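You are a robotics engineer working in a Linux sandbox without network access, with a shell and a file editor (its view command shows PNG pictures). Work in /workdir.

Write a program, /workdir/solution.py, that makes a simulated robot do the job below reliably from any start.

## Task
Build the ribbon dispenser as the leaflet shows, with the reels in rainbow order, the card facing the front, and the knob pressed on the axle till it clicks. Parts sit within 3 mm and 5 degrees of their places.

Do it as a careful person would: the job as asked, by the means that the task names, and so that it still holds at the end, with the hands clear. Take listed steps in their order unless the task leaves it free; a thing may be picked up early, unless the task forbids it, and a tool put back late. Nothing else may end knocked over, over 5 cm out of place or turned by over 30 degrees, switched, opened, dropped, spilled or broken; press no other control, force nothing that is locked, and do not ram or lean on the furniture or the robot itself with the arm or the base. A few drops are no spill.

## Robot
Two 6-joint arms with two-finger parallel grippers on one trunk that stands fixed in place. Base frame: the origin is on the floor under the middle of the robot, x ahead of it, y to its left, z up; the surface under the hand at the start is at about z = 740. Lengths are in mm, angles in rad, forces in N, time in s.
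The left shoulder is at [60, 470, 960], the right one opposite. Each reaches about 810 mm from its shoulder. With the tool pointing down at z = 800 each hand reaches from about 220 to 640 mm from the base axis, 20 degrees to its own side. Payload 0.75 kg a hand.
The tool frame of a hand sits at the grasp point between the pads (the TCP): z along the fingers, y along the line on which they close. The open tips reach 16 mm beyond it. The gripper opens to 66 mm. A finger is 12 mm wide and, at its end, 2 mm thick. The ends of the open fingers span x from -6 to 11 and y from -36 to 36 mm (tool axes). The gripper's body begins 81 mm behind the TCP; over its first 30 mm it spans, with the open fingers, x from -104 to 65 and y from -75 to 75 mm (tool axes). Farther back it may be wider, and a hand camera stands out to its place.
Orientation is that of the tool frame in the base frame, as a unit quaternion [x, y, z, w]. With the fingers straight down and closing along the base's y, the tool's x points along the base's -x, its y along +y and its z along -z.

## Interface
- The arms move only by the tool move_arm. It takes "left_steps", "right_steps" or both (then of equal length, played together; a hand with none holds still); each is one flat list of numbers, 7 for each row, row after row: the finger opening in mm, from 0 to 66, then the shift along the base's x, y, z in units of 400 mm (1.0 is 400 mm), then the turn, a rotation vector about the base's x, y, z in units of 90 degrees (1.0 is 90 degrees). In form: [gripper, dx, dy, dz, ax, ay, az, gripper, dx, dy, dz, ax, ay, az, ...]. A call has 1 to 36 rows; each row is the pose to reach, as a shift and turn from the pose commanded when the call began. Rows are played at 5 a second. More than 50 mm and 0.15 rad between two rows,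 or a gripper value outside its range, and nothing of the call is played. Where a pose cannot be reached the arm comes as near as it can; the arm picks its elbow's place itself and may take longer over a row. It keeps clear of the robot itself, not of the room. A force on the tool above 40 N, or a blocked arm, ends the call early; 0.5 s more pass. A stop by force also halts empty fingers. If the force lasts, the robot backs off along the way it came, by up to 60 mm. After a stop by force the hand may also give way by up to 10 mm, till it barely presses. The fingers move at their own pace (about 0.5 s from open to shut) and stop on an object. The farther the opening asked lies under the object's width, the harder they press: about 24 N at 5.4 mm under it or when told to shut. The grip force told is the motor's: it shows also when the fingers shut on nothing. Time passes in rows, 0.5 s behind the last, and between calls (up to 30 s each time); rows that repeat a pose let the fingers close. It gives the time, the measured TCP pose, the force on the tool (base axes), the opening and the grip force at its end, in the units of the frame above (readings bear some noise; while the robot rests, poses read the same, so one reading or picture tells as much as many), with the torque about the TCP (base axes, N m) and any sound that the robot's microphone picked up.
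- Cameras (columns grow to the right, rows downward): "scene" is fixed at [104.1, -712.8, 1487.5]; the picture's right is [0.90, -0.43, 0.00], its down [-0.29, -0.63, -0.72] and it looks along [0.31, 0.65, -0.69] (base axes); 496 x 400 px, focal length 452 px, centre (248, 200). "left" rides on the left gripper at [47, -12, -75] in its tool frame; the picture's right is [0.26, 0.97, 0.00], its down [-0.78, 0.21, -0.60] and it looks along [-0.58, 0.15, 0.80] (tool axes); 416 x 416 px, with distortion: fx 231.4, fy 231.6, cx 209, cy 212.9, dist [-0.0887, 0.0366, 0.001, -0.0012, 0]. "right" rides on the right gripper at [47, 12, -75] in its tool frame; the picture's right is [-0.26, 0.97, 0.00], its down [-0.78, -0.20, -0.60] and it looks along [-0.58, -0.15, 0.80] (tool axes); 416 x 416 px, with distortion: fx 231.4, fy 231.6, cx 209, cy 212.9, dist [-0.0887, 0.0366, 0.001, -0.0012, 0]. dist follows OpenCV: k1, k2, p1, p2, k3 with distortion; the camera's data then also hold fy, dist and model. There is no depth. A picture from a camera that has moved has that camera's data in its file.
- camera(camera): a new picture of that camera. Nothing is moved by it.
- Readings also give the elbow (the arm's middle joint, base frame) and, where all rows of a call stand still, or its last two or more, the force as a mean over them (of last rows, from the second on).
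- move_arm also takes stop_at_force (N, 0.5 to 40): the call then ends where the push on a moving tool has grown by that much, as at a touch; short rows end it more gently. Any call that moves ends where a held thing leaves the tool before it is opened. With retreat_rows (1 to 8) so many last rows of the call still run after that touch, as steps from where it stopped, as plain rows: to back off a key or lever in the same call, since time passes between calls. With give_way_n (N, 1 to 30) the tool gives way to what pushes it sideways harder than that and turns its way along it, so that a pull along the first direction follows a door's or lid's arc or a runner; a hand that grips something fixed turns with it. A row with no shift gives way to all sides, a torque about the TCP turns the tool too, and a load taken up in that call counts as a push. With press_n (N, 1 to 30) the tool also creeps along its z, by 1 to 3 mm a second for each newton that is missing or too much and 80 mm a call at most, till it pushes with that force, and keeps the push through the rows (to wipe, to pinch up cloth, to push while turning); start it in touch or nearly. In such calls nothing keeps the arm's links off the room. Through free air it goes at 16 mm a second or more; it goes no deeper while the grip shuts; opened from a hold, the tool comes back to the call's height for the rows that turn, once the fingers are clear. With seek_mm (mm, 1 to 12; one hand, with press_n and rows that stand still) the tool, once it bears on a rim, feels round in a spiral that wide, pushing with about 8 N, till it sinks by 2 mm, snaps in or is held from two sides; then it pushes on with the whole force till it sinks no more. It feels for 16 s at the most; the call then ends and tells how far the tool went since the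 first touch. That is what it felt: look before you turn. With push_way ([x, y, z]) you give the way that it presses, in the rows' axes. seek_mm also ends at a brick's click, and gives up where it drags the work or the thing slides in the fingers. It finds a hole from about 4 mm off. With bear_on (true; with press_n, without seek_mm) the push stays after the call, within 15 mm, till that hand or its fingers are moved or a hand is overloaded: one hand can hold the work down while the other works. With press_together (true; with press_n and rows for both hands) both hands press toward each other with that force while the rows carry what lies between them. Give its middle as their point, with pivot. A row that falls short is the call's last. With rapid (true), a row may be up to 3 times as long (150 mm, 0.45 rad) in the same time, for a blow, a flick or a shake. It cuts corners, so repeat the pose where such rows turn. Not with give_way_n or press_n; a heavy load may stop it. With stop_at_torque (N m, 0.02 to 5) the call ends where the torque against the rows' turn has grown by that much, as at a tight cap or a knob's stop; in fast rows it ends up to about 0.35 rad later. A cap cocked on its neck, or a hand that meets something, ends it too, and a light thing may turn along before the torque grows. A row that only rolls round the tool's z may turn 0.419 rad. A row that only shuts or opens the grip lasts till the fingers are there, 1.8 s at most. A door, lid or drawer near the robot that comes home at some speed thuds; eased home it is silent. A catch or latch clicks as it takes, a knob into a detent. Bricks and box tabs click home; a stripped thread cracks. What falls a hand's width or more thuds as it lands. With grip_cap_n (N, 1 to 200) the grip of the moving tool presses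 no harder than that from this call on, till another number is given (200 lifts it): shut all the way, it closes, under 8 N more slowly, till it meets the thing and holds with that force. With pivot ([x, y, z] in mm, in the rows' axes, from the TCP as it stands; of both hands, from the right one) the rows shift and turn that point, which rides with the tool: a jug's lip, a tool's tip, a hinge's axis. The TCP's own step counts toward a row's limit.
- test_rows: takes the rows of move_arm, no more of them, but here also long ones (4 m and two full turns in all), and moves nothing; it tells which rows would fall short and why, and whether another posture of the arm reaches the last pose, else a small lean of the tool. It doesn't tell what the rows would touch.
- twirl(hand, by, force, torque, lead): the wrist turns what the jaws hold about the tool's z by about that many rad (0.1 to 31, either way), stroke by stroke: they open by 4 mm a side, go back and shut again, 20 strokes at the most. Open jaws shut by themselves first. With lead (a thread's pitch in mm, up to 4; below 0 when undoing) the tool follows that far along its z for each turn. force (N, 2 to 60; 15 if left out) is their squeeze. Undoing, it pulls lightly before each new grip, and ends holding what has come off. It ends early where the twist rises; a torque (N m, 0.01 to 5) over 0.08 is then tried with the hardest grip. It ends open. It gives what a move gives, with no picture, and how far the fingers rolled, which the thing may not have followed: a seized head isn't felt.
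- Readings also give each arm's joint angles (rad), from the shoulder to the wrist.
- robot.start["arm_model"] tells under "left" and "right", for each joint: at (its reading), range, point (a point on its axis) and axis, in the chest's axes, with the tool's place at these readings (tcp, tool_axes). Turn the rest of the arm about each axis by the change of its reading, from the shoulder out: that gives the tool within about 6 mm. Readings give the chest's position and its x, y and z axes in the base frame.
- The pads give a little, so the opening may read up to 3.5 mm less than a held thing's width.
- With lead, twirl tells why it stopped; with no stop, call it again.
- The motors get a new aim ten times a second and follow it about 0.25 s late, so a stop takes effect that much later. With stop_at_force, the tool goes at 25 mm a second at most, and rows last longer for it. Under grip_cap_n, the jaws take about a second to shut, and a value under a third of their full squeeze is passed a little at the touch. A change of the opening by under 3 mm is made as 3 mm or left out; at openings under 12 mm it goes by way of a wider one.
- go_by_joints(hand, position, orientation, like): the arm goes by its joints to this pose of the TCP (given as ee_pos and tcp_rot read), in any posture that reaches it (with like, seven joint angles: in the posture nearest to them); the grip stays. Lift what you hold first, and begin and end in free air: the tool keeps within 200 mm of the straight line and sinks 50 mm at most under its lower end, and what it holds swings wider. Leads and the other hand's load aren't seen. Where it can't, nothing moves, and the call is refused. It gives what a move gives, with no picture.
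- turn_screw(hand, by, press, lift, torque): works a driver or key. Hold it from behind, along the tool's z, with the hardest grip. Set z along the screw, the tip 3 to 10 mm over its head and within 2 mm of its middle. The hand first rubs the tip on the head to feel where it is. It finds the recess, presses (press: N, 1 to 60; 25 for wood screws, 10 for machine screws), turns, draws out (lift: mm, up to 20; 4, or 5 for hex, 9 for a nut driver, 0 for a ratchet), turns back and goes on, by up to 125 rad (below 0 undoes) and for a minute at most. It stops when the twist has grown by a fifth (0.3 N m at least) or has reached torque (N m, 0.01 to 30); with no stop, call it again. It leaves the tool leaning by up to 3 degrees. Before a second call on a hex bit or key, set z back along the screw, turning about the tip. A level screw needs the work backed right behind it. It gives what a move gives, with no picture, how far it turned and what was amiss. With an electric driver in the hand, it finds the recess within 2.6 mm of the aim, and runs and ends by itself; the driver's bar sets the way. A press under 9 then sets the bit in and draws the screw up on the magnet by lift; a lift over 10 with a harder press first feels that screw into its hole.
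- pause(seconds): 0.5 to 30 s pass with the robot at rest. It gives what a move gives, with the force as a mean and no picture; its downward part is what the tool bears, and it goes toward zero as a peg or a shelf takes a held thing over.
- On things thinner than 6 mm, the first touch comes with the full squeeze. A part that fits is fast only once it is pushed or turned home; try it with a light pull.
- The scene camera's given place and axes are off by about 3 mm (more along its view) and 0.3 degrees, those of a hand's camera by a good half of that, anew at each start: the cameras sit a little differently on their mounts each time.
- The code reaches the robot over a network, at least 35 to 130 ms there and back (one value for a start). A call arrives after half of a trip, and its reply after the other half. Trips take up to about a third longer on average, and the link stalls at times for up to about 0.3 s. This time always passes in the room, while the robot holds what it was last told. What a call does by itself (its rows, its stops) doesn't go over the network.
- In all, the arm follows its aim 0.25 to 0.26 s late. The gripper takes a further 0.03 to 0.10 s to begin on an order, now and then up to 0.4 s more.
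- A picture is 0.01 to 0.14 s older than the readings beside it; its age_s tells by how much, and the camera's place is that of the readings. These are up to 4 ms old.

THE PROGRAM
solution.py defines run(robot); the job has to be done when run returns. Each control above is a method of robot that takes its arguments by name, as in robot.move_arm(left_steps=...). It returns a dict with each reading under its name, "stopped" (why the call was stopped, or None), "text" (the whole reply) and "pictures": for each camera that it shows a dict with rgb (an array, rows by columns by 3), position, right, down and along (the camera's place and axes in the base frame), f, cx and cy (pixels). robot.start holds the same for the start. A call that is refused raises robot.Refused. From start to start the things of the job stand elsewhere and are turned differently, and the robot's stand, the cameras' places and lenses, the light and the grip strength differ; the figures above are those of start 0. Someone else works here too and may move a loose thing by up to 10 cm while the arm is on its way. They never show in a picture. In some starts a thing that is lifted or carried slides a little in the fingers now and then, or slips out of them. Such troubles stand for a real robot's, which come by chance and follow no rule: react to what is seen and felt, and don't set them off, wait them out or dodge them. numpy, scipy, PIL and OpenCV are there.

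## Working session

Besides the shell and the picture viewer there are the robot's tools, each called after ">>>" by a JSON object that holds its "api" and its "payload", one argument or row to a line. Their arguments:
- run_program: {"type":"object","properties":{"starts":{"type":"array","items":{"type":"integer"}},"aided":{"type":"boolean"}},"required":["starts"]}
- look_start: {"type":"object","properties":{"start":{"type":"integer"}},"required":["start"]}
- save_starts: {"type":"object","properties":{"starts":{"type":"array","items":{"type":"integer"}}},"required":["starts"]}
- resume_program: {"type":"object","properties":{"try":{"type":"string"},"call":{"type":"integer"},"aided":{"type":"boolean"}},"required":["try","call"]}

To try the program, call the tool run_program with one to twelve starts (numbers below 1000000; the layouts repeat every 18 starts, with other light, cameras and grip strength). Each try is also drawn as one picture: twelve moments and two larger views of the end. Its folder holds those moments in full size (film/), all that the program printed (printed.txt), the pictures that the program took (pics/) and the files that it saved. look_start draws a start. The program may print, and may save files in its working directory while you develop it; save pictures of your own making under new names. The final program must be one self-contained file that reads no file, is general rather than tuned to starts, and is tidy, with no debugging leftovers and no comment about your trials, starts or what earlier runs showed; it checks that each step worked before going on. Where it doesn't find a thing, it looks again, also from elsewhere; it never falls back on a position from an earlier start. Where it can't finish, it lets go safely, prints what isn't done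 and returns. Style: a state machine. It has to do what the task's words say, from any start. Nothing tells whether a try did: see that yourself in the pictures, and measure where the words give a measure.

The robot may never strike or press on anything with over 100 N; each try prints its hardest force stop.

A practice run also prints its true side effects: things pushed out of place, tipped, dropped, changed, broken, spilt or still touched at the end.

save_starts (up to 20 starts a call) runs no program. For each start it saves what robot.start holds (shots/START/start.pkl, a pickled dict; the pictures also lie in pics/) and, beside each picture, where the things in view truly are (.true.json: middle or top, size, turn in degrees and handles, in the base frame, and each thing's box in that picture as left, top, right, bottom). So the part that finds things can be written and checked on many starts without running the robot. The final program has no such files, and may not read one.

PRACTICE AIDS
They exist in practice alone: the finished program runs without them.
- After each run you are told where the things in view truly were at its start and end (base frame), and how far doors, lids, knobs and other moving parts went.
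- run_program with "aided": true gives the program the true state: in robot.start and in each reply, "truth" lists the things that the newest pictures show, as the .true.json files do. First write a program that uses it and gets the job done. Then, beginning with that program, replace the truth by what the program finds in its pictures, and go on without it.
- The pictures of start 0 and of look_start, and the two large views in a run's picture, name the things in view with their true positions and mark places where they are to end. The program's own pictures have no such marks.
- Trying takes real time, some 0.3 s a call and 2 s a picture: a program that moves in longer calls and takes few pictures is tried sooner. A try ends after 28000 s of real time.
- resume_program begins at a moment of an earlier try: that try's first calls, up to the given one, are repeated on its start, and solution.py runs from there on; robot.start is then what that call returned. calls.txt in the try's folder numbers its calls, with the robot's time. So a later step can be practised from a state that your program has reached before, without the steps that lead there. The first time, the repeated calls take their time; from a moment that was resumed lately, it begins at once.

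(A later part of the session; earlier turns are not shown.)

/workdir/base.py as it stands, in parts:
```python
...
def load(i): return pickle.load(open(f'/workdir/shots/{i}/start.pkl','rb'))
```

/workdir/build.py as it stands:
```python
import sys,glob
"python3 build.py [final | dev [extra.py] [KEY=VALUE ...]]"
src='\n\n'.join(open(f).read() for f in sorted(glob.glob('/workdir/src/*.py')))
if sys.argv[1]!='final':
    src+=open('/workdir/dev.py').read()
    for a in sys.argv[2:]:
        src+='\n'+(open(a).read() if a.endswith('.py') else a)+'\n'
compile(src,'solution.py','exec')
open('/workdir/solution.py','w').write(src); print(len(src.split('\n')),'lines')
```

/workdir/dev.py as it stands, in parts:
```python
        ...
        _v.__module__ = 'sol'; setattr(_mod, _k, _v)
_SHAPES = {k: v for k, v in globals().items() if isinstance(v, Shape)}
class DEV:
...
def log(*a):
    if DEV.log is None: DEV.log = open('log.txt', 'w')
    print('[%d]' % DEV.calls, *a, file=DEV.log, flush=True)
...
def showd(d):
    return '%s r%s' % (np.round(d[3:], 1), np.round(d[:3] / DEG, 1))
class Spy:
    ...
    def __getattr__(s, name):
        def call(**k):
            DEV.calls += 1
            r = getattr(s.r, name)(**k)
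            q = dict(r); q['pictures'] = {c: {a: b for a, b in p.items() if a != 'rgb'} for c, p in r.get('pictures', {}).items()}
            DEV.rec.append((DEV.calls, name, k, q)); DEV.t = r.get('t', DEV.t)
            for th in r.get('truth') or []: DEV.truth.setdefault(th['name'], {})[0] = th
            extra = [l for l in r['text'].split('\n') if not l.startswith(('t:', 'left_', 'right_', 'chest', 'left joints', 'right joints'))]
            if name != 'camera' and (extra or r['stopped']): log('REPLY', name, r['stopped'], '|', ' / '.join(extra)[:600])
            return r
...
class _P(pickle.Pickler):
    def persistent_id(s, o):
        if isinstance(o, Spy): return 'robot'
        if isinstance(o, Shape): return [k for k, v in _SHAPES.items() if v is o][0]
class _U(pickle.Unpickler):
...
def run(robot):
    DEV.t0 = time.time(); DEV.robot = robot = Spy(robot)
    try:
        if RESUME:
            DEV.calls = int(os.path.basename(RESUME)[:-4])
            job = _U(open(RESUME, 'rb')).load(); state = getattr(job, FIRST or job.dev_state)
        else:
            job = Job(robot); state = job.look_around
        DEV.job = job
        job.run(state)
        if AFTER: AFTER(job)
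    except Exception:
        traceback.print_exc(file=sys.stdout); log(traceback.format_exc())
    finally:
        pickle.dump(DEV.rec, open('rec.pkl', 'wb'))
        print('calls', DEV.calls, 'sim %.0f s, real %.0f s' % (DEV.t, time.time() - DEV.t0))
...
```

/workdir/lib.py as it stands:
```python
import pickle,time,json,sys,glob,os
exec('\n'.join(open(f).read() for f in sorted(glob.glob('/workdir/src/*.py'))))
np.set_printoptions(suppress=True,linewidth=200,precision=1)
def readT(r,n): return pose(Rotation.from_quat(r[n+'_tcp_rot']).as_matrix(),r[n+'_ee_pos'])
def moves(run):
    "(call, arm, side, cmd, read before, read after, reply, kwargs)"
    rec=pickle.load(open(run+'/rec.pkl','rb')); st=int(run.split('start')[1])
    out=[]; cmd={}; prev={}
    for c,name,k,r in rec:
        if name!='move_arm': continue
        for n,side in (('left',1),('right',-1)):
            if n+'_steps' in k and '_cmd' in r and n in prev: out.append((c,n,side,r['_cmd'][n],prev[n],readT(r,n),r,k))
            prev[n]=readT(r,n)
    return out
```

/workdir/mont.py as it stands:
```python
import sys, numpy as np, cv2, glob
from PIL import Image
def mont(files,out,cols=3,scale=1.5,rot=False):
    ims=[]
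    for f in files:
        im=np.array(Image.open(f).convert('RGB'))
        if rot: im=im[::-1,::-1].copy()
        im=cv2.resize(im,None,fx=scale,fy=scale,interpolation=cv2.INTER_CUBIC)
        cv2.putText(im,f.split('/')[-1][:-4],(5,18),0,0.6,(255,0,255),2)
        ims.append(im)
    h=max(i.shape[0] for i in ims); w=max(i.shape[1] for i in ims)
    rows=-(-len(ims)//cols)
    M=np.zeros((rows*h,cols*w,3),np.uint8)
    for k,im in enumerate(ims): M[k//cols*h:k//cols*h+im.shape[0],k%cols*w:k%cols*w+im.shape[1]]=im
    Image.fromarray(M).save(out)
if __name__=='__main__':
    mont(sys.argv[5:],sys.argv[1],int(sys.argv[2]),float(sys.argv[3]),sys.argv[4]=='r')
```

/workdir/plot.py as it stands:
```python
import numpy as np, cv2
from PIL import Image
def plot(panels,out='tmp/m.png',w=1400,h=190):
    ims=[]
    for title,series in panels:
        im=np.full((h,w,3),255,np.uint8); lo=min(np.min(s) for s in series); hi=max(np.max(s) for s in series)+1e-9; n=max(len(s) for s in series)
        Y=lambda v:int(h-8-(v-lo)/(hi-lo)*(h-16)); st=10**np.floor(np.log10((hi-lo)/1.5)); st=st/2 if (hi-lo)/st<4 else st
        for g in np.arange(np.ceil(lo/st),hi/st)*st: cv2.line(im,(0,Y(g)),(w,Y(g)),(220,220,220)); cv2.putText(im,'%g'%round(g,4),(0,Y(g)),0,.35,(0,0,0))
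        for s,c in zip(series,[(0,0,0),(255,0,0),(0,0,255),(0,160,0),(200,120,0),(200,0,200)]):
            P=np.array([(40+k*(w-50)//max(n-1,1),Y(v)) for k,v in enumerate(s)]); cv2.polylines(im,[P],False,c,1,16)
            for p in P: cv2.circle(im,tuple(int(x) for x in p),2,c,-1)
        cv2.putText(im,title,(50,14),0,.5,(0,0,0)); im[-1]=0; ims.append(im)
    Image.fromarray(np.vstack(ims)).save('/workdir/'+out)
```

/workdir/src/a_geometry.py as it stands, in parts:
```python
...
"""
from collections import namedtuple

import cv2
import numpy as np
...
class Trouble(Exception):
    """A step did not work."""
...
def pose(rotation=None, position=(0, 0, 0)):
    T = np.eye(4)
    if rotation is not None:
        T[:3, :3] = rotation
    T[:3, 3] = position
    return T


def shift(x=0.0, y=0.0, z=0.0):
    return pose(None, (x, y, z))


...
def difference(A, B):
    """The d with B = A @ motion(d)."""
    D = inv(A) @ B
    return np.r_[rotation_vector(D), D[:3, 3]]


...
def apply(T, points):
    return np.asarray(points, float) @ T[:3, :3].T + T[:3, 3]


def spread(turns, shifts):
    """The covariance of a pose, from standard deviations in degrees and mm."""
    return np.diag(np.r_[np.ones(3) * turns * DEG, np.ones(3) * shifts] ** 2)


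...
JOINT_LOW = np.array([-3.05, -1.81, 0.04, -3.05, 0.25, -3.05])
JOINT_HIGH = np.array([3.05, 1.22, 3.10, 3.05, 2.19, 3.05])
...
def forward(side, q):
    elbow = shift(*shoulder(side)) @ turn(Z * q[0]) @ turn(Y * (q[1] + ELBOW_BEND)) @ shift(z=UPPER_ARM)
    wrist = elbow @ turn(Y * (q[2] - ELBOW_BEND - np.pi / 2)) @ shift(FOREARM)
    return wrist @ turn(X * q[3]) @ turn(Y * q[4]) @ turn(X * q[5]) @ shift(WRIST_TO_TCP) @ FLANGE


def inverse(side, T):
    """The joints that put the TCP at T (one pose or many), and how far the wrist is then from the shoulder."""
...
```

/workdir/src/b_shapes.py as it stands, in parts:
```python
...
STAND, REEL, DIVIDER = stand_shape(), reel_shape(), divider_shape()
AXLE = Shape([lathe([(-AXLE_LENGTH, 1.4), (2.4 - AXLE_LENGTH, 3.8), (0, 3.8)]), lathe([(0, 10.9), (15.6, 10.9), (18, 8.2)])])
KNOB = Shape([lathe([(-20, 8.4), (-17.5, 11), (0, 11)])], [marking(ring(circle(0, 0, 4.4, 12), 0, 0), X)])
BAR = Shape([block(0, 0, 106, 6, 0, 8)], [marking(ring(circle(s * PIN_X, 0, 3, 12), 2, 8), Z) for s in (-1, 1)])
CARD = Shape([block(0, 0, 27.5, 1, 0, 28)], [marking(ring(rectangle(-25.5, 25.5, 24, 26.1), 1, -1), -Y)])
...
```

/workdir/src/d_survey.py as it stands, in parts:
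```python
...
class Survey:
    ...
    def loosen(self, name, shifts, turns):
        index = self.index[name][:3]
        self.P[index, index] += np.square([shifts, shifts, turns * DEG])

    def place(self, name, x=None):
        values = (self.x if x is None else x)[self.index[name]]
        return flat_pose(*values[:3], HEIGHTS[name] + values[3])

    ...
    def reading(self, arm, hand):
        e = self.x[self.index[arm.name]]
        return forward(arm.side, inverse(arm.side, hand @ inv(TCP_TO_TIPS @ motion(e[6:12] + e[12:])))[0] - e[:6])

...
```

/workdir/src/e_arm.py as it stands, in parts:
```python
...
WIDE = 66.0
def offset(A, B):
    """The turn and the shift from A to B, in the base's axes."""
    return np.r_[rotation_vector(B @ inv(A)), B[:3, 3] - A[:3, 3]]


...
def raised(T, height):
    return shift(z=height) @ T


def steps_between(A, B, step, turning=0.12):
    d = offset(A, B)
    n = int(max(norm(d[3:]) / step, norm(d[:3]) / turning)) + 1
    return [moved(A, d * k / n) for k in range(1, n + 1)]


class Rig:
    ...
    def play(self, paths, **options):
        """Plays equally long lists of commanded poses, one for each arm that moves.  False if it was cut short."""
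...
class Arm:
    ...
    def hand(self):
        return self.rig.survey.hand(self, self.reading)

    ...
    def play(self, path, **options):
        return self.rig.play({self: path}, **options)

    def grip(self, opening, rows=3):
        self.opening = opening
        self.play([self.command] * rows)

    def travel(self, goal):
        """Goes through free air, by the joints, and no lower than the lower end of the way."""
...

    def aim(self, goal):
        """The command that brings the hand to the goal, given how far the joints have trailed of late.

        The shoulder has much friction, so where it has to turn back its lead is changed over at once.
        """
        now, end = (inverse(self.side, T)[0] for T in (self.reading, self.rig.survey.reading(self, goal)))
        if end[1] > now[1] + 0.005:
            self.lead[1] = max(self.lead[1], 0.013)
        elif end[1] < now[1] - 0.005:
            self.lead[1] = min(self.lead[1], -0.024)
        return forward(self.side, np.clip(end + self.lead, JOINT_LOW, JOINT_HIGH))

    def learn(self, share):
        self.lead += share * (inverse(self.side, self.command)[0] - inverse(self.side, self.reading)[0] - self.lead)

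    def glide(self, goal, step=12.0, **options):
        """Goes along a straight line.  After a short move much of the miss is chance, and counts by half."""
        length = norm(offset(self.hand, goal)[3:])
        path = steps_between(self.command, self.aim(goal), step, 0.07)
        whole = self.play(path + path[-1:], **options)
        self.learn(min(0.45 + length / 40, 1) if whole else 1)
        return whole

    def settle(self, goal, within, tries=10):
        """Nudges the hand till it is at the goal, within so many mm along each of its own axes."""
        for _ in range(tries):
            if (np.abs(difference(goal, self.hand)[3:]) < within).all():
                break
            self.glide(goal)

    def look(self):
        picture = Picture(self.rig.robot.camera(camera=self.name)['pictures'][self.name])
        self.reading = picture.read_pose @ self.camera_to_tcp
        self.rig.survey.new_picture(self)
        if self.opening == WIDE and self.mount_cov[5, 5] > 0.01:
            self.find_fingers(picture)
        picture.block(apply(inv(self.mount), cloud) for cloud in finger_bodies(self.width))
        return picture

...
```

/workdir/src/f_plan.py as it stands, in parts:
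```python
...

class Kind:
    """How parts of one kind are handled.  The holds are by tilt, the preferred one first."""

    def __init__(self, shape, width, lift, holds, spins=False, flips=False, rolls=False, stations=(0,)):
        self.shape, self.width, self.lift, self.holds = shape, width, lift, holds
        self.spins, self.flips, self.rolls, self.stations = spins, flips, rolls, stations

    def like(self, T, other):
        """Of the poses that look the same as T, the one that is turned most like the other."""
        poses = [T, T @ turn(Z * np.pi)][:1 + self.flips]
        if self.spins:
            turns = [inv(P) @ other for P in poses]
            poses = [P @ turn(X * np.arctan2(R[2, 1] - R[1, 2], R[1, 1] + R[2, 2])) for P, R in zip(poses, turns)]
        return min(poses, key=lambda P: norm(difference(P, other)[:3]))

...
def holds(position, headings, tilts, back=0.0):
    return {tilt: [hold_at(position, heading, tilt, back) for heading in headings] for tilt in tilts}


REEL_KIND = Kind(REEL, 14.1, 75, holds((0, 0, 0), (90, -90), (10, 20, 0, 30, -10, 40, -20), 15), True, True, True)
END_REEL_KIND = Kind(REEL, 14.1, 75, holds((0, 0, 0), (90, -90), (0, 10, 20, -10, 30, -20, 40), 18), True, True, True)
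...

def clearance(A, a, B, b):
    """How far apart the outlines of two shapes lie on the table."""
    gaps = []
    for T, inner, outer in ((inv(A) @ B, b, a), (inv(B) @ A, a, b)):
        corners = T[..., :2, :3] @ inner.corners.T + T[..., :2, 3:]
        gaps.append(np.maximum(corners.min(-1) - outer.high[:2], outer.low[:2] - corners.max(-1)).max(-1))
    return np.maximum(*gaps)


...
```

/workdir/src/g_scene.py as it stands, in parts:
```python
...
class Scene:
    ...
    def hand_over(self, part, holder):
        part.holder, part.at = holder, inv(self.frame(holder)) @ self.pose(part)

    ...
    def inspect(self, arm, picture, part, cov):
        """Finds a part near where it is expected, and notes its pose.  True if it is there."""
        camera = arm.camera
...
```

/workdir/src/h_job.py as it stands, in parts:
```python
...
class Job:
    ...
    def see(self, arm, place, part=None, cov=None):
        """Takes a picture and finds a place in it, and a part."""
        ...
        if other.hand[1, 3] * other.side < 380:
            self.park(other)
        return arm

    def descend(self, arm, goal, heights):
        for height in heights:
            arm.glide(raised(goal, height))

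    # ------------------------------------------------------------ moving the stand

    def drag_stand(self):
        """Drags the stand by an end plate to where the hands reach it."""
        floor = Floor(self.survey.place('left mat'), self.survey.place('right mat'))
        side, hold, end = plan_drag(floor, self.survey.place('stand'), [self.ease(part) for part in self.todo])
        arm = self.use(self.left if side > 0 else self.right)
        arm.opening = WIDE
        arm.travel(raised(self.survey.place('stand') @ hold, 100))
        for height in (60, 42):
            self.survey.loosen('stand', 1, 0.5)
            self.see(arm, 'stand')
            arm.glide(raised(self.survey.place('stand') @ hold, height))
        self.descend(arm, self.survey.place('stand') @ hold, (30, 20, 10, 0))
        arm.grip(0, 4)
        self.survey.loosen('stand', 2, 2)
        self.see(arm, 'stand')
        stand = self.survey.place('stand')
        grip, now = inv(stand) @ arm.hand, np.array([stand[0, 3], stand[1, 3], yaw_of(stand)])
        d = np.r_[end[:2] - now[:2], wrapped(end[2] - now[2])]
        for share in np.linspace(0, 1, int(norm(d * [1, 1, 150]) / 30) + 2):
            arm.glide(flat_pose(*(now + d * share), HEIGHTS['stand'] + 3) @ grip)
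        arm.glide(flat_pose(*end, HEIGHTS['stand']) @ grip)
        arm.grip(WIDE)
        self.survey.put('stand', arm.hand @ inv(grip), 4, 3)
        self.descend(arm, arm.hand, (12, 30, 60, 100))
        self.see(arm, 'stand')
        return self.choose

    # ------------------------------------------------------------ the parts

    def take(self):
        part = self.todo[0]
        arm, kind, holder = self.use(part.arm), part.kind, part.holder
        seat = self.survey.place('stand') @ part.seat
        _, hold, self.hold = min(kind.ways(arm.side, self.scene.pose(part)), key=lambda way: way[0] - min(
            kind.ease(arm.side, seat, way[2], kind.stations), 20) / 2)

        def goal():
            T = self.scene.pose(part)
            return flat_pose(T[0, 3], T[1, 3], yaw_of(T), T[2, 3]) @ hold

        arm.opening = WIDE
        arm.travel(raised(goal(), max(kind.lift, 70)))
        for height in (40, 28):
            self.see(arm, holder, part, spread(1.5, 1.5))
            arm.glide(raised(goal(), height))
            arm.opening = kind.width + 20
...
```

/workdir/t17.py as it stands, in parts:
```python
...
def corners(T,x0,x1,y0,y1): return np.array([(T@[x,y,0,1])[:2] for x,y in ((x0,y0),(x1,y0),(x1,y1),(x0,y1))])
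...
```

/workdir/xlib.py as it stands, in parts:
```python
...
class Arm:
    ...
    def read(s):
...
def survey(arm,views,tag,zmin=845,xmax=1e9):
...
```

```bash
cd /workdir && sed -i "s/'left joints', 'right joints'))\]/'left joints', 'right joints', 'stops so far'))]/; s/r\['stopped'\], '|', ' \/ '.join(extra)\[:600\]/(r['stopped'] or '')[:100], '|', ' \/ '.join(l for l in extra if not l.startswith('stopped'))[:400]/" dev.py && awk -F'[][]' '($2>=44 && $2<=55)||($2>=184&&$2<=198)' runs/012_start9/log.txt | grep -v "fit STAND" | cut -c1-135; cd runs/012_start9/ov && python3 ../../../mont.py /workdir/tmp/m.png 3 0.55 n 0054*REEL.jpg 0064*REEL.jpg 0078*REEL.jpg 018[0-9]*REEL.jpg 019*REEL.jpg; ls 018[0-9]*REEL.jpg 019*REEL.jpg
```

```text
[44]   glide left by [2.  0.1 0.6] err [-1.9 -0.5 -1.4] r[ 0.1  0.4 -0.5] lead [ 3.9 -0.5 -3.2] F [-7.6  2.3  2.1] w 34.0
[45]   glide left by [1.9 0.5 1.4] err [-1.4 -0.3 -1.3] r[ 0.1  0.4 -0.4] lead [ 4.3 -0.5 -2.6] F [-11.7   4.5   1.7] w 34.0
[46]   glide left by [1.4 0.3 1.3] err [ 1.9 -1.  -1.3] r[-0.2 -0.4 -0.1] lead [ 1.9  0.4 -2. ] F [ 3.1 -1.   1.9] w 34.0
[47]   glide left by [-1.9  1.   1.3] err [ 1.5 -0.7 -1.4] r[-0.2 -0.3  0.2] lead [ 1.4  0.6 -1.2] F [ 0.4 -0.1  1.3] w 34.0
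[48]   glide left by [-1.5  0.7  1.4] err [ 1.2 -0.5 -1.8] r[-0.1 -0.1  0.2] lead [ 0.9  0.7 -0.1] F [ 0.9 -0.8  0.9] w 34.0
[49]   glide left by [-1.2  0.5  1.8] err [-0.3  1.   0.7] r[0.  0.2 0.2] lead [ 6.5 -2.4 16.7] F [ 8.5 -3.  -3.9] w 34.0
[50]   grip left 0 -> 0.0 25.4 hand moved [ 0.7 -0.7  3.2] r[-0.2 -0.2 -0. ]
[51]   glide left by [ 0.  0. 10.] err [-1.3  0.7 -0.1] r[ 0.1  0.2 -0.2] lead [ 7.1 -2.3 17.5] F [ 2.6 -0.8 -4.7] w 0.0
[52]   glide left by [ 1.3 -0.7 15.1] err [ 0.6 -0.2 -0.2] r[-0.  -0.1  0. ] lead [ 5.8 -1.8 18.3] F [ 1.6 -0.9 -4.5] w 0.0
[53]   glide left by [-0.6  0.2 50.2] err [-0.1  0.1 -0.5] r[0.  0.  0.1] lead [ 4.2 -1.1 18.9] F [-0.4 -0.8 -5.8] w 0.0
[54]   fit REEL score 0.43 n 56 moved [ 1.6  0.1 -0.1] r[0.  2.4 0.4] sd [0.8 0.9 1.5] r[3.  1.2 1.6] 0.15s
[54] ===== put red reel t=106 real 39
[55]   travel left [412.3 -73.3 874.3] margin 28 err [0.2 4.1 0.5] r[-0.3  0.2 -0.4]
[184]   glide left by [ 0.2  0.6 -1.7] err [-1.1  2.3 -3.8] r[0.5 0.2 0. ] lead [ 1.9 -2.4 -0.9] F [-9.5 12.5  0.5] w 13.1
[185]   glide left by [ 1.1 -2.3  3.8] err [-0.9  2.  -3.5] r[0.5 0.2 0. ] lead [ 2.2 -3.1  0.7] F [-6.6  9.1  0.4] w 13.1
[186]   glide left by [ 0.9 -2.   3.5] err [ 0.1  0.9 -2.2] r[0.2 0.  0.1] lead [ 1.8 -3.2  1.3] F [-9.7 13.1  0.8] w 13.1
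[187]   glide left by [-0.1 -0.9  2.2] err [ 0.8  0.4 -0.6] r[ 0.1 -0.1  0.1] lead [ 1.  -3.1  0.9] F [-3.9  7.5  2. ] w 13.1
[188]   glide left by [-0.8 -0.4  0.6] err [ 0.8  0.3 -0.6] r[ 0.1 -0.1  0.1] lead [ 0.6 -3.2  1.2] F [-4.2  5.7  1. ] w 13.1
[189]   glide left by [-0.8 -0.3  0.6] err [ 1.  -0.2 -0.6] r[-0.  -0.1  0.1] lead [ 0.1 -2.9  1.5] F [ 2.  -3.4  2.4] w 13.1
[190]   glide left by [-1.   0.2 -3.9] err [ 1.  -1.5  4.2] r[-0.3 -0.3  0. ] lead [-0.3 -1.6 -3. ] F [ 2.2 -3.1  3. ] w 13.1
[191]   glide left by [-1.   1.5 -8.2] err [-0.6 -2.   4.4] r[-0.3  0.3 -0.4] lead [ 0.6 -0.5 -5.5] F [-1.1  0.9  5.9] w 13.1
[192]   glide left by [ 0.6  2.  -8.4] err [ 0.1 -3.2  8.5] r[-0.6 -0.4  0.1] lead [  0.5   1.9 -12.4] F [-1.8  1.2 10.2] w 13.1
[193]   fit REEL score 0.90 n 64 moved [ 0.  -0.2  0.1] r[ 0.  -0.2  0.1] sd [0.2 0.3 0.4] r[1.5 0.4 0.4] 0.02s
[194]   grip left 19.1 -> 19.2 0.0 hand moved [ 0.1  0.4 -0.4] r[-0.2 -0.2 -0. ]
[195]   glide left by [0. 0. 8.] err [-1.2  2.5 -8.2] r[ 0.6  0.4 -0. ] lead [ 5.  -6.1 27.8] F [-0.6  1.2 -6.3] w 19.2
[196]   glide left by [ 1.2 -2.5 20.2] err [-0.5  0.7 -2.2] r[ 0.1  0.2 -0.1] lead [ 4.7 -5.4 27.3] F [-0.9  0.6 -5.6] w 19.2
[197]   glide left by [ 0.  0. 30.] err [ 1.1 -0.1 -0.7] r[-0.1 -0.3 -0.1] lead [ 2.9 -4.  28. ] F [-0.4  0.4 -5.2] w 65.9
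[198]   fit REEL score 0.46 n 37 moved [8.  0.8 0.6] r[0.  4.4 3.1] sd [0.6 0.4 1.3] r[2.  1.3 1.1] 0.11s
[198] SEATED green reel [-0.  0.  0.] r[ 0. -0. -0.]
0193_89_REEL.jpg
0198_91_REEL.jpgTraceback (most recent call last):
  File "/workdir/runs/012_start9/ov/../../../mont.py", line 17, in <module>
    mont(sys.argv[5:],sys.argv[1],int(sys.argv[2]),float(sys.argv[3]),sys.argv[4]=='r')
    ~~~~^^^^^^^^^^^^^^^^^^^^^^^^^^^^^^^^^^^^^^^^^^^^^^^^^^^^^^^^^^^^^^^^^^^^^^^^^^^^^^^
  File "/workdir/runs/012_start9/ov/../../../mont.py", line 6, in mont
    im=np.array(Image.open(f).convert('RGB'))
                ~~~~~~~~~~^^^
    fp = builtins.open(filename, "rb")
FileNotFoundError: [Errno 2] No such file or directory: '018[0-9]*REEL.jpg'
ls: cannot access '018[0-9]*REEL.jpg': No such file or directory
```

View /workdir/tmp/m.png

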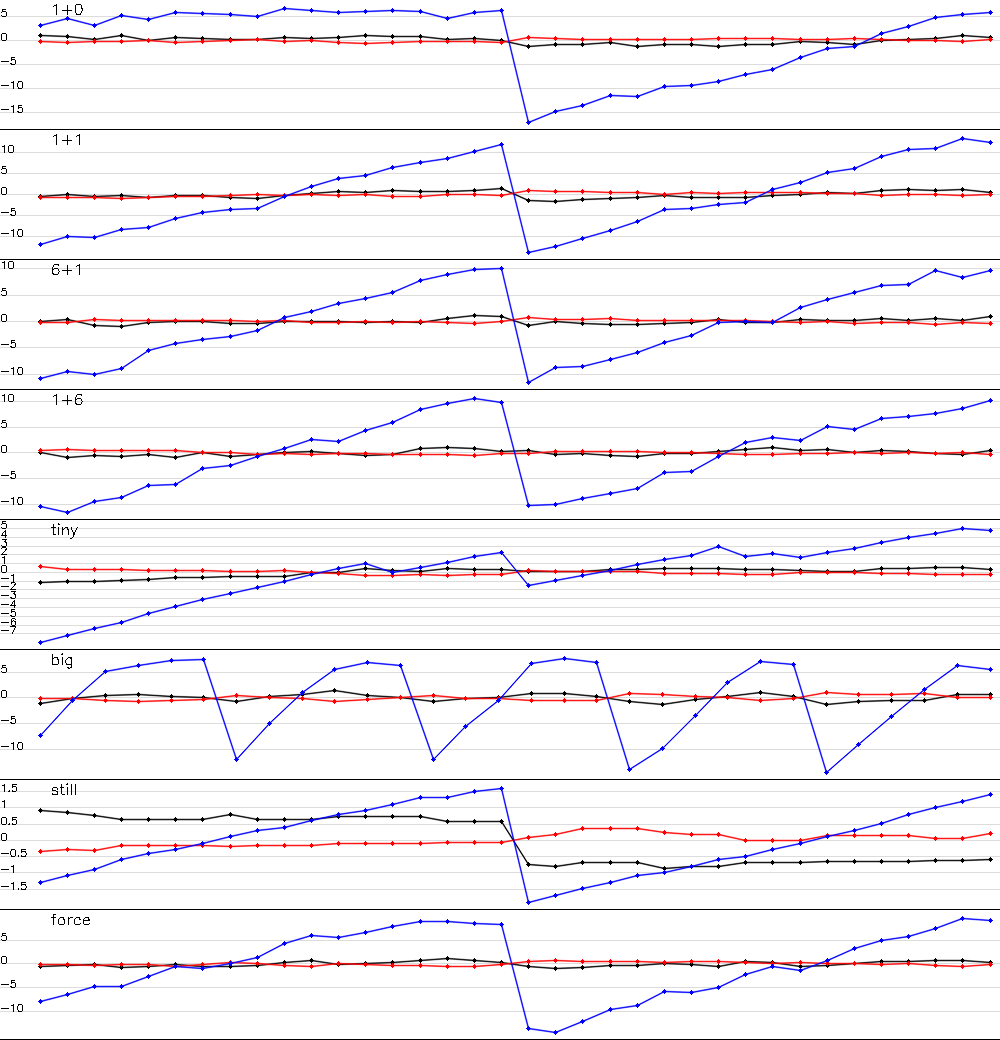

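```bash
cd /workdir && cat > t24.py <<'EOF'
from lib import *
from plot import plot
M=[m for m in moves('runs/012_start9') if m[1]=='left' and 130<m[0]<200]
qc=np.array([inverse(1,m[3])[0] for m in M])*1e3; q=np.array([inverse(1,m[5])[0] for m in M])*1e3
for m,a,b,pa,pb in zip(M[1:],qc[1:],q[1:],qc,q):
    if 172<m[0]<195: print(m[0],'dcmd',np.round(a-pa).astype(int),'dq',np.round(b-pb).astype(int),'lead',np.round(a-b).astype(int),round(inverse(1,m[5])[1]))
O=pickle.load(open('runs/011_start9/out.pkl','rb'))
L=O['1+1'][:18]+O['6+1'][:18]+O['tiny'][:18]+O['still'][:18]+O['big']
C=np.array([inverse(1,c)[0] for _,c,r in L])*1e3; Q=np.array([inverse(1,r)[0] for _,c,r in L])*1e3
plot([('lead 1,2,4',[(C-Q)[:,j] for j in (1,2,4)]),('lead 0,3,5',[(C-Q)[:,j] for j in (0,3,5)]),('q 1,2,4',[Q[:,j]-Q[0,j] for j in (1,2,4)])],h=260,w=1300)
EOF
python3 t24.py
```

```text
174 dcmd [ -2   1  15   6 -19 -10] dq [ -5   5   7   9 -20 -13] lead [ -7   8  -4  15   6 -18] 566
176 dcmd [  1  18  25   1 -37  -2] dq [ -1   5  47   4 -48 -10] lead [ -5  21 -25  12  18 -10] 560
178 dcmd [  1  25  -2   2 -20  -3] dq [  0  36  -4  -1 -13  -2] lead [ -4  11 -23  15  11 -11] 561
180 dcmd [  1 -39   5   5 -13  -4] dq [ 0  0  0  6 -9 -2] lead [ -4 -28 -18  14   7 -13] 561
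181 dcmd [  0   2   5   0 -10  -2] dq [ 0 -1  0  0 -2  0] lead [ -4 -26 -13  15  -1 -14] 561
182 dcmd [  0   4   6   1 -12  -2] dq [ -1  -1   3   3 -19  -3] lead [ -3 -20 -10  13   7 -14] 560
183 dcmd [ 1 42  6  0 -4 -2] dq [  1   0  23  -2 -18  -4] lead [ -3  22 -27  14  21 -12] 558
184 dcmd [  0   6 -10   1  11   1] dq [ 0 11 -6  5 15  0] lead [ -3  17 -30  10  17 -10] 559
185 dcmd [ 0 -1 -4 -2  0  1] dq [ 0  1 -3  0  2  0] lead [ -3  15 -31   8  15 -10] 559
186 dcmd [ 0 -2 -3 -2 -1  1] dq [ 0  0 -3 -1 -2 -1] lead [ -3  14 -30   7  16  -8] 559
187 dcmd [ 0 -2 -1 -2  0  2] dq [ 1 -1 -4 -1  1  2] lead [ -4  13 -27   6  15  -8] 560
188 dcmd [ 0 -1  1 -1  0  1] dq [ 0  0 -1  0  0  0] lead [ -4  11 -25   5  14  -7] 560
189 dcmd [ 0 -1  1 -1 -1  1] dq [ 0  0  1  0 -4 -1] lead [ -4  10 -25   4  17  -6] 560
190 dcmd [ 0  5  4  0 -9 -1] dq [-1  0  1  0 -6 -1] lead [ -3  16 -22   3  15  -5] 560
191 dcmd [ 0  8  6  0 -9 -1] dq [  1   6  -1 -13  -1  12] lead [ -4  17 -15  16   7 -18] 560
192 dcmd [  0   8   8   9 -14 -10] dq [ -4  -1   5  13 -11 -19] lead [ -1  27 -11  12   4 -10] 559
194 dcmd [0 0 0 0 0 0] dq [ 0  0  2  2 -3 -2] lead [  0  27 -13  10   7  -8] 559
```

View /workdir/tmp/m.png

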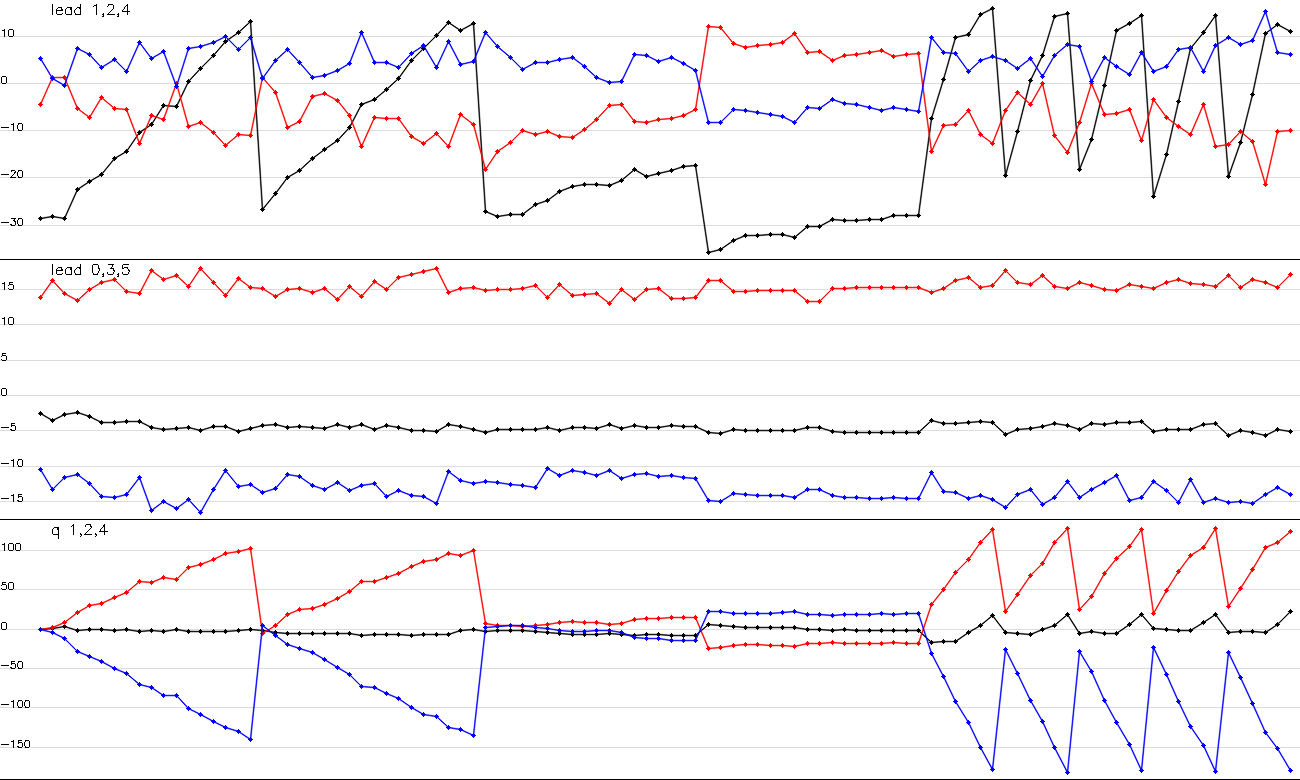

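```bash
cd /workdir && python3 - <<'EOF'
s=open('src/e_arm.py').read()
old=s[s.index('    def aim(self, goal):'):s.index('    def look(self):')]
new='''    def aim(self, goal):
        """The command that brings the hand to the goal, given how far the joints have trailed of late.

        The shoulder has much friction, so where it has to turn back its lead is changed over at once.
        """
        now, end = (inverse(self.side, T)[0] for T in (self.reading, self.rig.survey.reading(self, goal)))
        if end[1] > now[1] + 0.004:
            self.lead[1] = max(self.lead[1], 0.013)
        elif end[1] < now[1] - 0.008 and norm(offset(self.hand, goal)[3:]) > 6:
            self.lead[1] = min(self.lead[1], -0.024)
        return forward(self.side, np.clip(end + self.lead, JOINT_LOW, JOINT_HIGH))

    def learn(self, share):
        self.lead += share * (inverse(self.side, self.command)[0] - inverse(self.side, self.reading)[0] - self.lead)

    def glide(self, goal, step=12.0, **options):
        """Goes along a straight line.  After a short move much of the miss is chance, and counts for less."""
        length = norm(offset(self.hand, goal)[3:])
        path = steps_between(self.command, self.aim(goal), step, 0.07)
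        whole = self.play(path + path[-1:], **options)
        self.learn(min(0.35 + length / 40, 1) if whole else 1)
        if not whole:
            raise Trouble(f'the {self.name} arm was stopped')

    def lower(self, goal, height, step=3.5):
        """Goes down to a height over the goal in short steps.  The joints are most exact while they keep moving."""
        start = self.hand[2, 3] - goal[2, 3]
        for level in np.linspace(start, height, max(int(np.ceil((start - height) / step)), 0) + 1)[1:]:
            self.glide(raised(goal, min(level, self.hand[2, 3] - goal[2, 3])))

    def rise(self, *heights):
        start = self.hand
        for height in heights:
            self.glide(raised(start, height))

'''
s=s.replace(old,new)
open('src/e_arm.py','w').write(s)

s=open('src/f_plan.py').read()
old=s[s.index('class Kind:'):s.index('    def like(')]
new='''@dataclass
class Kind:
    """How the parts of one kind are handled."""
    shape: Shape
    width: float                    # between the fingers
    lift: float                     # how high it is carried over its place
    holds: dict                     # poses of the hand on it by tilt, the preferred tilt first
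    gate: float = 13.0              # the height over its seat where it begins to go in
    play: tuple = (1.1, 2.5)        # how far its bottom may be off there, along the stand's x and y
    drops: bool = False             # the fingers don't fit beside its seat, so it is let go at the gate
    spins: bool = False             # it is round about its x
    flips: bool = False             # it looks the same after half a turn about its z
    rolls: bool = False             # it may be put down with another tilt than it was taken with
    stations: tuple = (0,)          # where it has to go along its x, from its seat

'''
s=s.replace(old,new)
old=s[s.index('REEL_KIND = Kind'):s.index('def clearance(')]
new='''REEL_KIND = Kind(REEL, 14.1, 75, holds((0, 0, 0), (90, -90), (10, 20, 0, 30, -10, 40, -20), 14),
                 spins=True, flips=True, rolls=True)
END_REEL_KIND = Kind(REEL, 14.1, 75, holds((0, 0, 0), (90, -90), (0, 10, 20, -10, 30, -20, 40), 17.5), 15, (0.9, 2.5),
                     drops=True, spins=True, flips=True, rolls=True)
DIVIDER_KIND = Kind(DIVIDER, 3, 85, holds((0, 0, 32), (90, -90), (10, 15, 5, 20, 0, 25, 30, -10, 35, 40, -20)),
                    13, (1.0, 1.2), flips=True)
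AXLE_KIND = Kind(AXLE, 21.8, 30, holds((7, 0, -6), (180,), (25, 30, 20, 35, 40)), spins=True, stations=(0, 240))
KNOB_KIND = Kind(KNOB, 22, 30, holds((-8, 0, -6), (0,), (40, 35, 30, 25, 20)), spins=True, stations=(0, -40))
BAR_KIND = Kind(BAR, 12, 65, holds((0, 0, 0), (180, 0), (10, 20, 0, 30)), 13, (0.9, 0.9), flips=True)
CARD_KIND = Kind(CARD, 2, 70, holds((0, 0, 18), (0,), (10, 20, 0, 30)), 9, (1.3, 0.6))


'''
s=s.replace(old,new)
open('src/f_plan.py','w').write(s)
s=open('src/a_geometry.py').read()
s=s.replace("from collections import namedtuple\n","from collections import namedtuple\nfrom dataclasses import dataclass\n")
open('src/a_geometry.py','w').write(s)

s=open('src/h_job.py').read()
old=s[s.index("    def descend(self"):s.index("    # ------------------------------------------------------------ moving the stand")]
s=s.replace(old,'')
s=s.replace("self.descend(arm, self.survey.place('stand') @ hold, (30, 20, 10, 0))","arm.lower(self.survey.place('stand') @ hold, 0, 7)")
s=s.replace("self.descend(arm, arm.hand, (12, 30, 60, 100))","arm.rise(12, 30, 60, 100)")
old=s[s.index("        arm.opening = WIDE\n        arm.travel(raised(goal(), max(kind.lift"):]
new='''        arm.opening = WIDE
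        arm.travel(raised(goal(), max(kind.lift, 70)))
        for height in (42, 26):
            if not self.see(arm, holder, part, spread(1.5, 1.5)):
                raise Trouble(f'the {part.name} is not where it was')
            arm.glide(raised(goal(), height))
            arm.opening = kind.width + 20
        arm.lower(goal(), 0, 5)
        arm.grip(0, 4)
        if not kind.width - 3.6 < arm.width < kind.width + 2:
            raise Trouble(f'the {part.name} was missed')
        self.scene.hand_over(part, arm)
        part.at[1, 3] -= (part.at @ np.r_[hold[:3, 3], 1])[1]
        arm.rise(10, 25, kind.lift)
        if not self.scene.inspect(arm, arm.look(), part, spread(3, 1.5)):
            raise Trouble(f'the {part.name} is not in the hand')
        return self.put

    def carried_to(self, part, target):
        """The pose of the hand that has the part at a target, held about as planned."""
        return part.kind.like(target, target @ self.hold @ part.at) @ inv(part.at)

    def miss(self, part, target):
        """How far the part's bottom lies from where it would at the target, along the target's axes."""
        now = part.kind.like(self.scene.pose(part), target)
        feet = part.shape.corners[part.shape.corners[:, 2] == part.shape.low[2]]
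        return np.abs(apply(inv(target) @ now, feet) - feet).max(0)

    def put(self):
        part = self.todo[0]
        arm, kind = part.arm, part.kind
        aside = shift(-0.7 * np.sign(part.seat[0, 3]) * kind.drops)

        def target():
            return self.survey.place('stand') @ aside @ part.seat

        def goal():
            return self.carried_to(part, target())

        def watch():
            self.survey.loosen('stand', 0.5, 0.3)
            if not self.see(arm, 'stand', part, spread(1.5, 0.7)):
                raise Trouble(f'the stand or the {part.name} is not where it was')

        arm.travel(raised(goal(), kind.lift))
        watch()
        arm.glide(raised(goal(), kind.lift - 15))
        for attempt in range(5):
            for height, step in ((kind.gate + 26, 12), (kind.gate + 10, 5.5)):
                arm.lower(goal(), height, step)
                watch()
            arm.lower(goal(), kind.gate)
            log('GATE', part.name, self.miss(part, target()))
            if (self.miss(part, target())[:2] < np.array(kind.play) * (1 + 0.1 * attempt)).all():
                if kind.drops:
                    break
                arm.lower(goal(), 0.5)
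                for _ in range(3):
                    if arm.hand[2, 3] > goal()[2, 3] + 2:
                        arm.glide(goal())
                watch()
                log('DOWN', part.name, self.miss(part, target()))
                if self.miss(part, target())[2] < 3.5:
                    break
            arm.rise(10, kind.gate + 45 - (arm.hand[2, 3] - goal()[2, 3]))
        else:
            raise Trouble(f'the {part.name} did not go in')
        arm.grip(arm.width + 6)
        part.holder, part.at = 'stand', kind.like(part.seat, inv(self.survey.place('stand')) @ self.scene.pose(part))
        arm.rise(10, 22)
        arm.opening = WIDE
        arm.rise(28)
        self.survey.loosen('stand', 1, 0.5)
        if not self.see(arm, 'stand', part, spread(2, 1.5)):
            raise Trouble(f'the {part.name} is not in its seat')
        log('SEATED', part.name, showd(difference(kind.like(part.seat, part.at), part.at)))
        arm.rise(30)
        self.todo.pop(0)
        return self.choose
'''
s=s.replace(old,new)
open('src/h_job.py','w').write(s)
s=open('dev.py').read()
s=s.replace("_SHAPES = {k: v for k, v in globals().items() if isinstance(v, Shape)}","_SHAPES = {k: v for k, v in globals().items() if isinstance(v, (Shape, Kind))}").replace("if isinstance(o, Shape): return","if isinstance(o, (Shape, Kind)): return")
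s=s.replace("traceback.print_exc(file=sys.stdout); log(traceback.format_exc())","print(traceback.format_exc()[-400:]); log(traceback.format_exc())")
open('dev.py','w').write(s)
EOF
python3 build.py dev "STOP=lambda j,s: s=='choose' and len(j.todo)<=4"
cat > sm.sh <<'EOF'
#!/bin/bash
# summary of a run's log
grep -E "SEATED|GATE|DOWN|REPLY|===== (drag|rec|find)|Trouble|TROUBLE|NOTE" $1/log.txt | cut -c1-150 | tail -${2:-60}
EOF
cat > rg.sh <<'EOF'
#!/bin/bash
awk -F'[][]' -v a=$2 -v b=$3 '$2>=a && $2<=b' $1/log.txt | grep -v -E "${4:-xxxx}" | sed 's/  */ /g' | cut -c1-${5:-140} | head -70
EOF
chmod +x sm.sh rg.sh
```

```text
1368 lines
```

>>> {"api": "run_program", "payload": {
  "starts": [9]
}}

```text
start 9: the program ran to its end; ended at 119 s after 63 calls; force stops 0; side effects: rb red is still touched; picture: runs/013_start9/film.png
truly, at the start (base frame, mm): ribbon stand middle [484.0, -16.0, 776.0], turned 57.0 degrees; ribbon reel middle [533.0, 289.0, 772.0], turned -179.0 degrees; ribbon reel middle [439.0, 227.0, 772.0], turned -179.0 degrees; ribbon reel middle [535.0, 169.0, 772.0], turned -179.0 degrees; ribbon reel middle [437.0, 347.0, 772.0], turned -179.0 degrees; ribbon reel middle [440.0, 167.0, 772.0], turned -179.0 degrees; ribbon reel middle [534.0, 229.0, 772.0], turned -179.0 degrees; ribbon reel middle [438.0, 287.0, 772.0], turned -179.0 degrees; ribbon reel middle [532.0, 349.0, 772.0], turned -179.0 degrees; plywood divider middle [530.0, -214.0, 782.0], turned 2.0 degrees; plywood divider middle [531.0, -252.0, 782.0], turned 2.0 degrees; plywood divider middle [532.0, -290.0, 782.0], turned 2.0 degrees; plywood divider middle [533.0, -328.0, 782.0], turned 2.0 degrees; plywood divider middle [534.0, -366.0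, 782.0], turned 2.0 degrees; plywood divider middle [535.0, -404.0, 782.0], turned 2.0 degrees; plywood divider middle [536.0, -442.0, 782.0], turned 2.0 degrees
truly, at the end (base frame, mm): ribbon stand middle [484.0, -16.0, 776.0], turned 57.0 degrees; ribbon reel middle [423.0, -85.0, 836.0], turned -37.0 degrees; ribbon reel middle [439.0, 227.0, 772.0], turned -179.0 degrees; ribbon reel middle [535.0, 169.0, 772.0], turned -179.0 degrees; ribbon reel middle [437.0, 347.0, 772.0], turned -179.0 degrees; ribbon reel middle [440.0, 167.0, 772.0], turned -179.0 degrees; ribbon reel middle [534.0, 229.0, 772.0], turned -179.0 degrees; ribbon reel middle [438.0, 287.0, 772.0], turned -179.0 degrees; ribbon reel middle [532.0, 349.0, 772.0], turned -179.0 degrees; plywood divider middle [530.0, -214.0, 782.0], turned 2.0 degrees; plywood divider middle [531.0, -252.0, 782.0], turned 2.0 degrees; plywood divider middle [532.0, -290.0, 782.0], turned 2.0 degrees; plywood divider middle [533.0, -328.0, 782.0], turned 2.0 degrees; plywood divider middle [534.0, -366.0, 782.0], turned 2.0 degrees; plywood divider middle [535.0, -404.0, 782.0], turned 2.0 degrees; plywood divider middle [536.0, -442.0, 782.0], turned 2.0 degrees
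un
    state = self.enter(state)
  File "solution.py", line 1347, in _e
    return _enter(self, state)
  File "solution.py", line 1032, in enter
    return state()
  File "solution.py", line 1222, in put
    watch()
    ~~~~~^^
  File "solution.py", line 1214, in watch
    raise Trouble(f'the stand or the {part.name} is not where it was')
sol.Trouble: the stand or the red reel is not where it was

calls 63 sim 118 s, real 47 s
```

```bash
cd /workdir && ./sm.sh runs/013_start9
```

```text
    raise Trouble(f'the stand or the {part.name} is not where it was')
sol.Trouble: the stand or the red reel is not where it was
```

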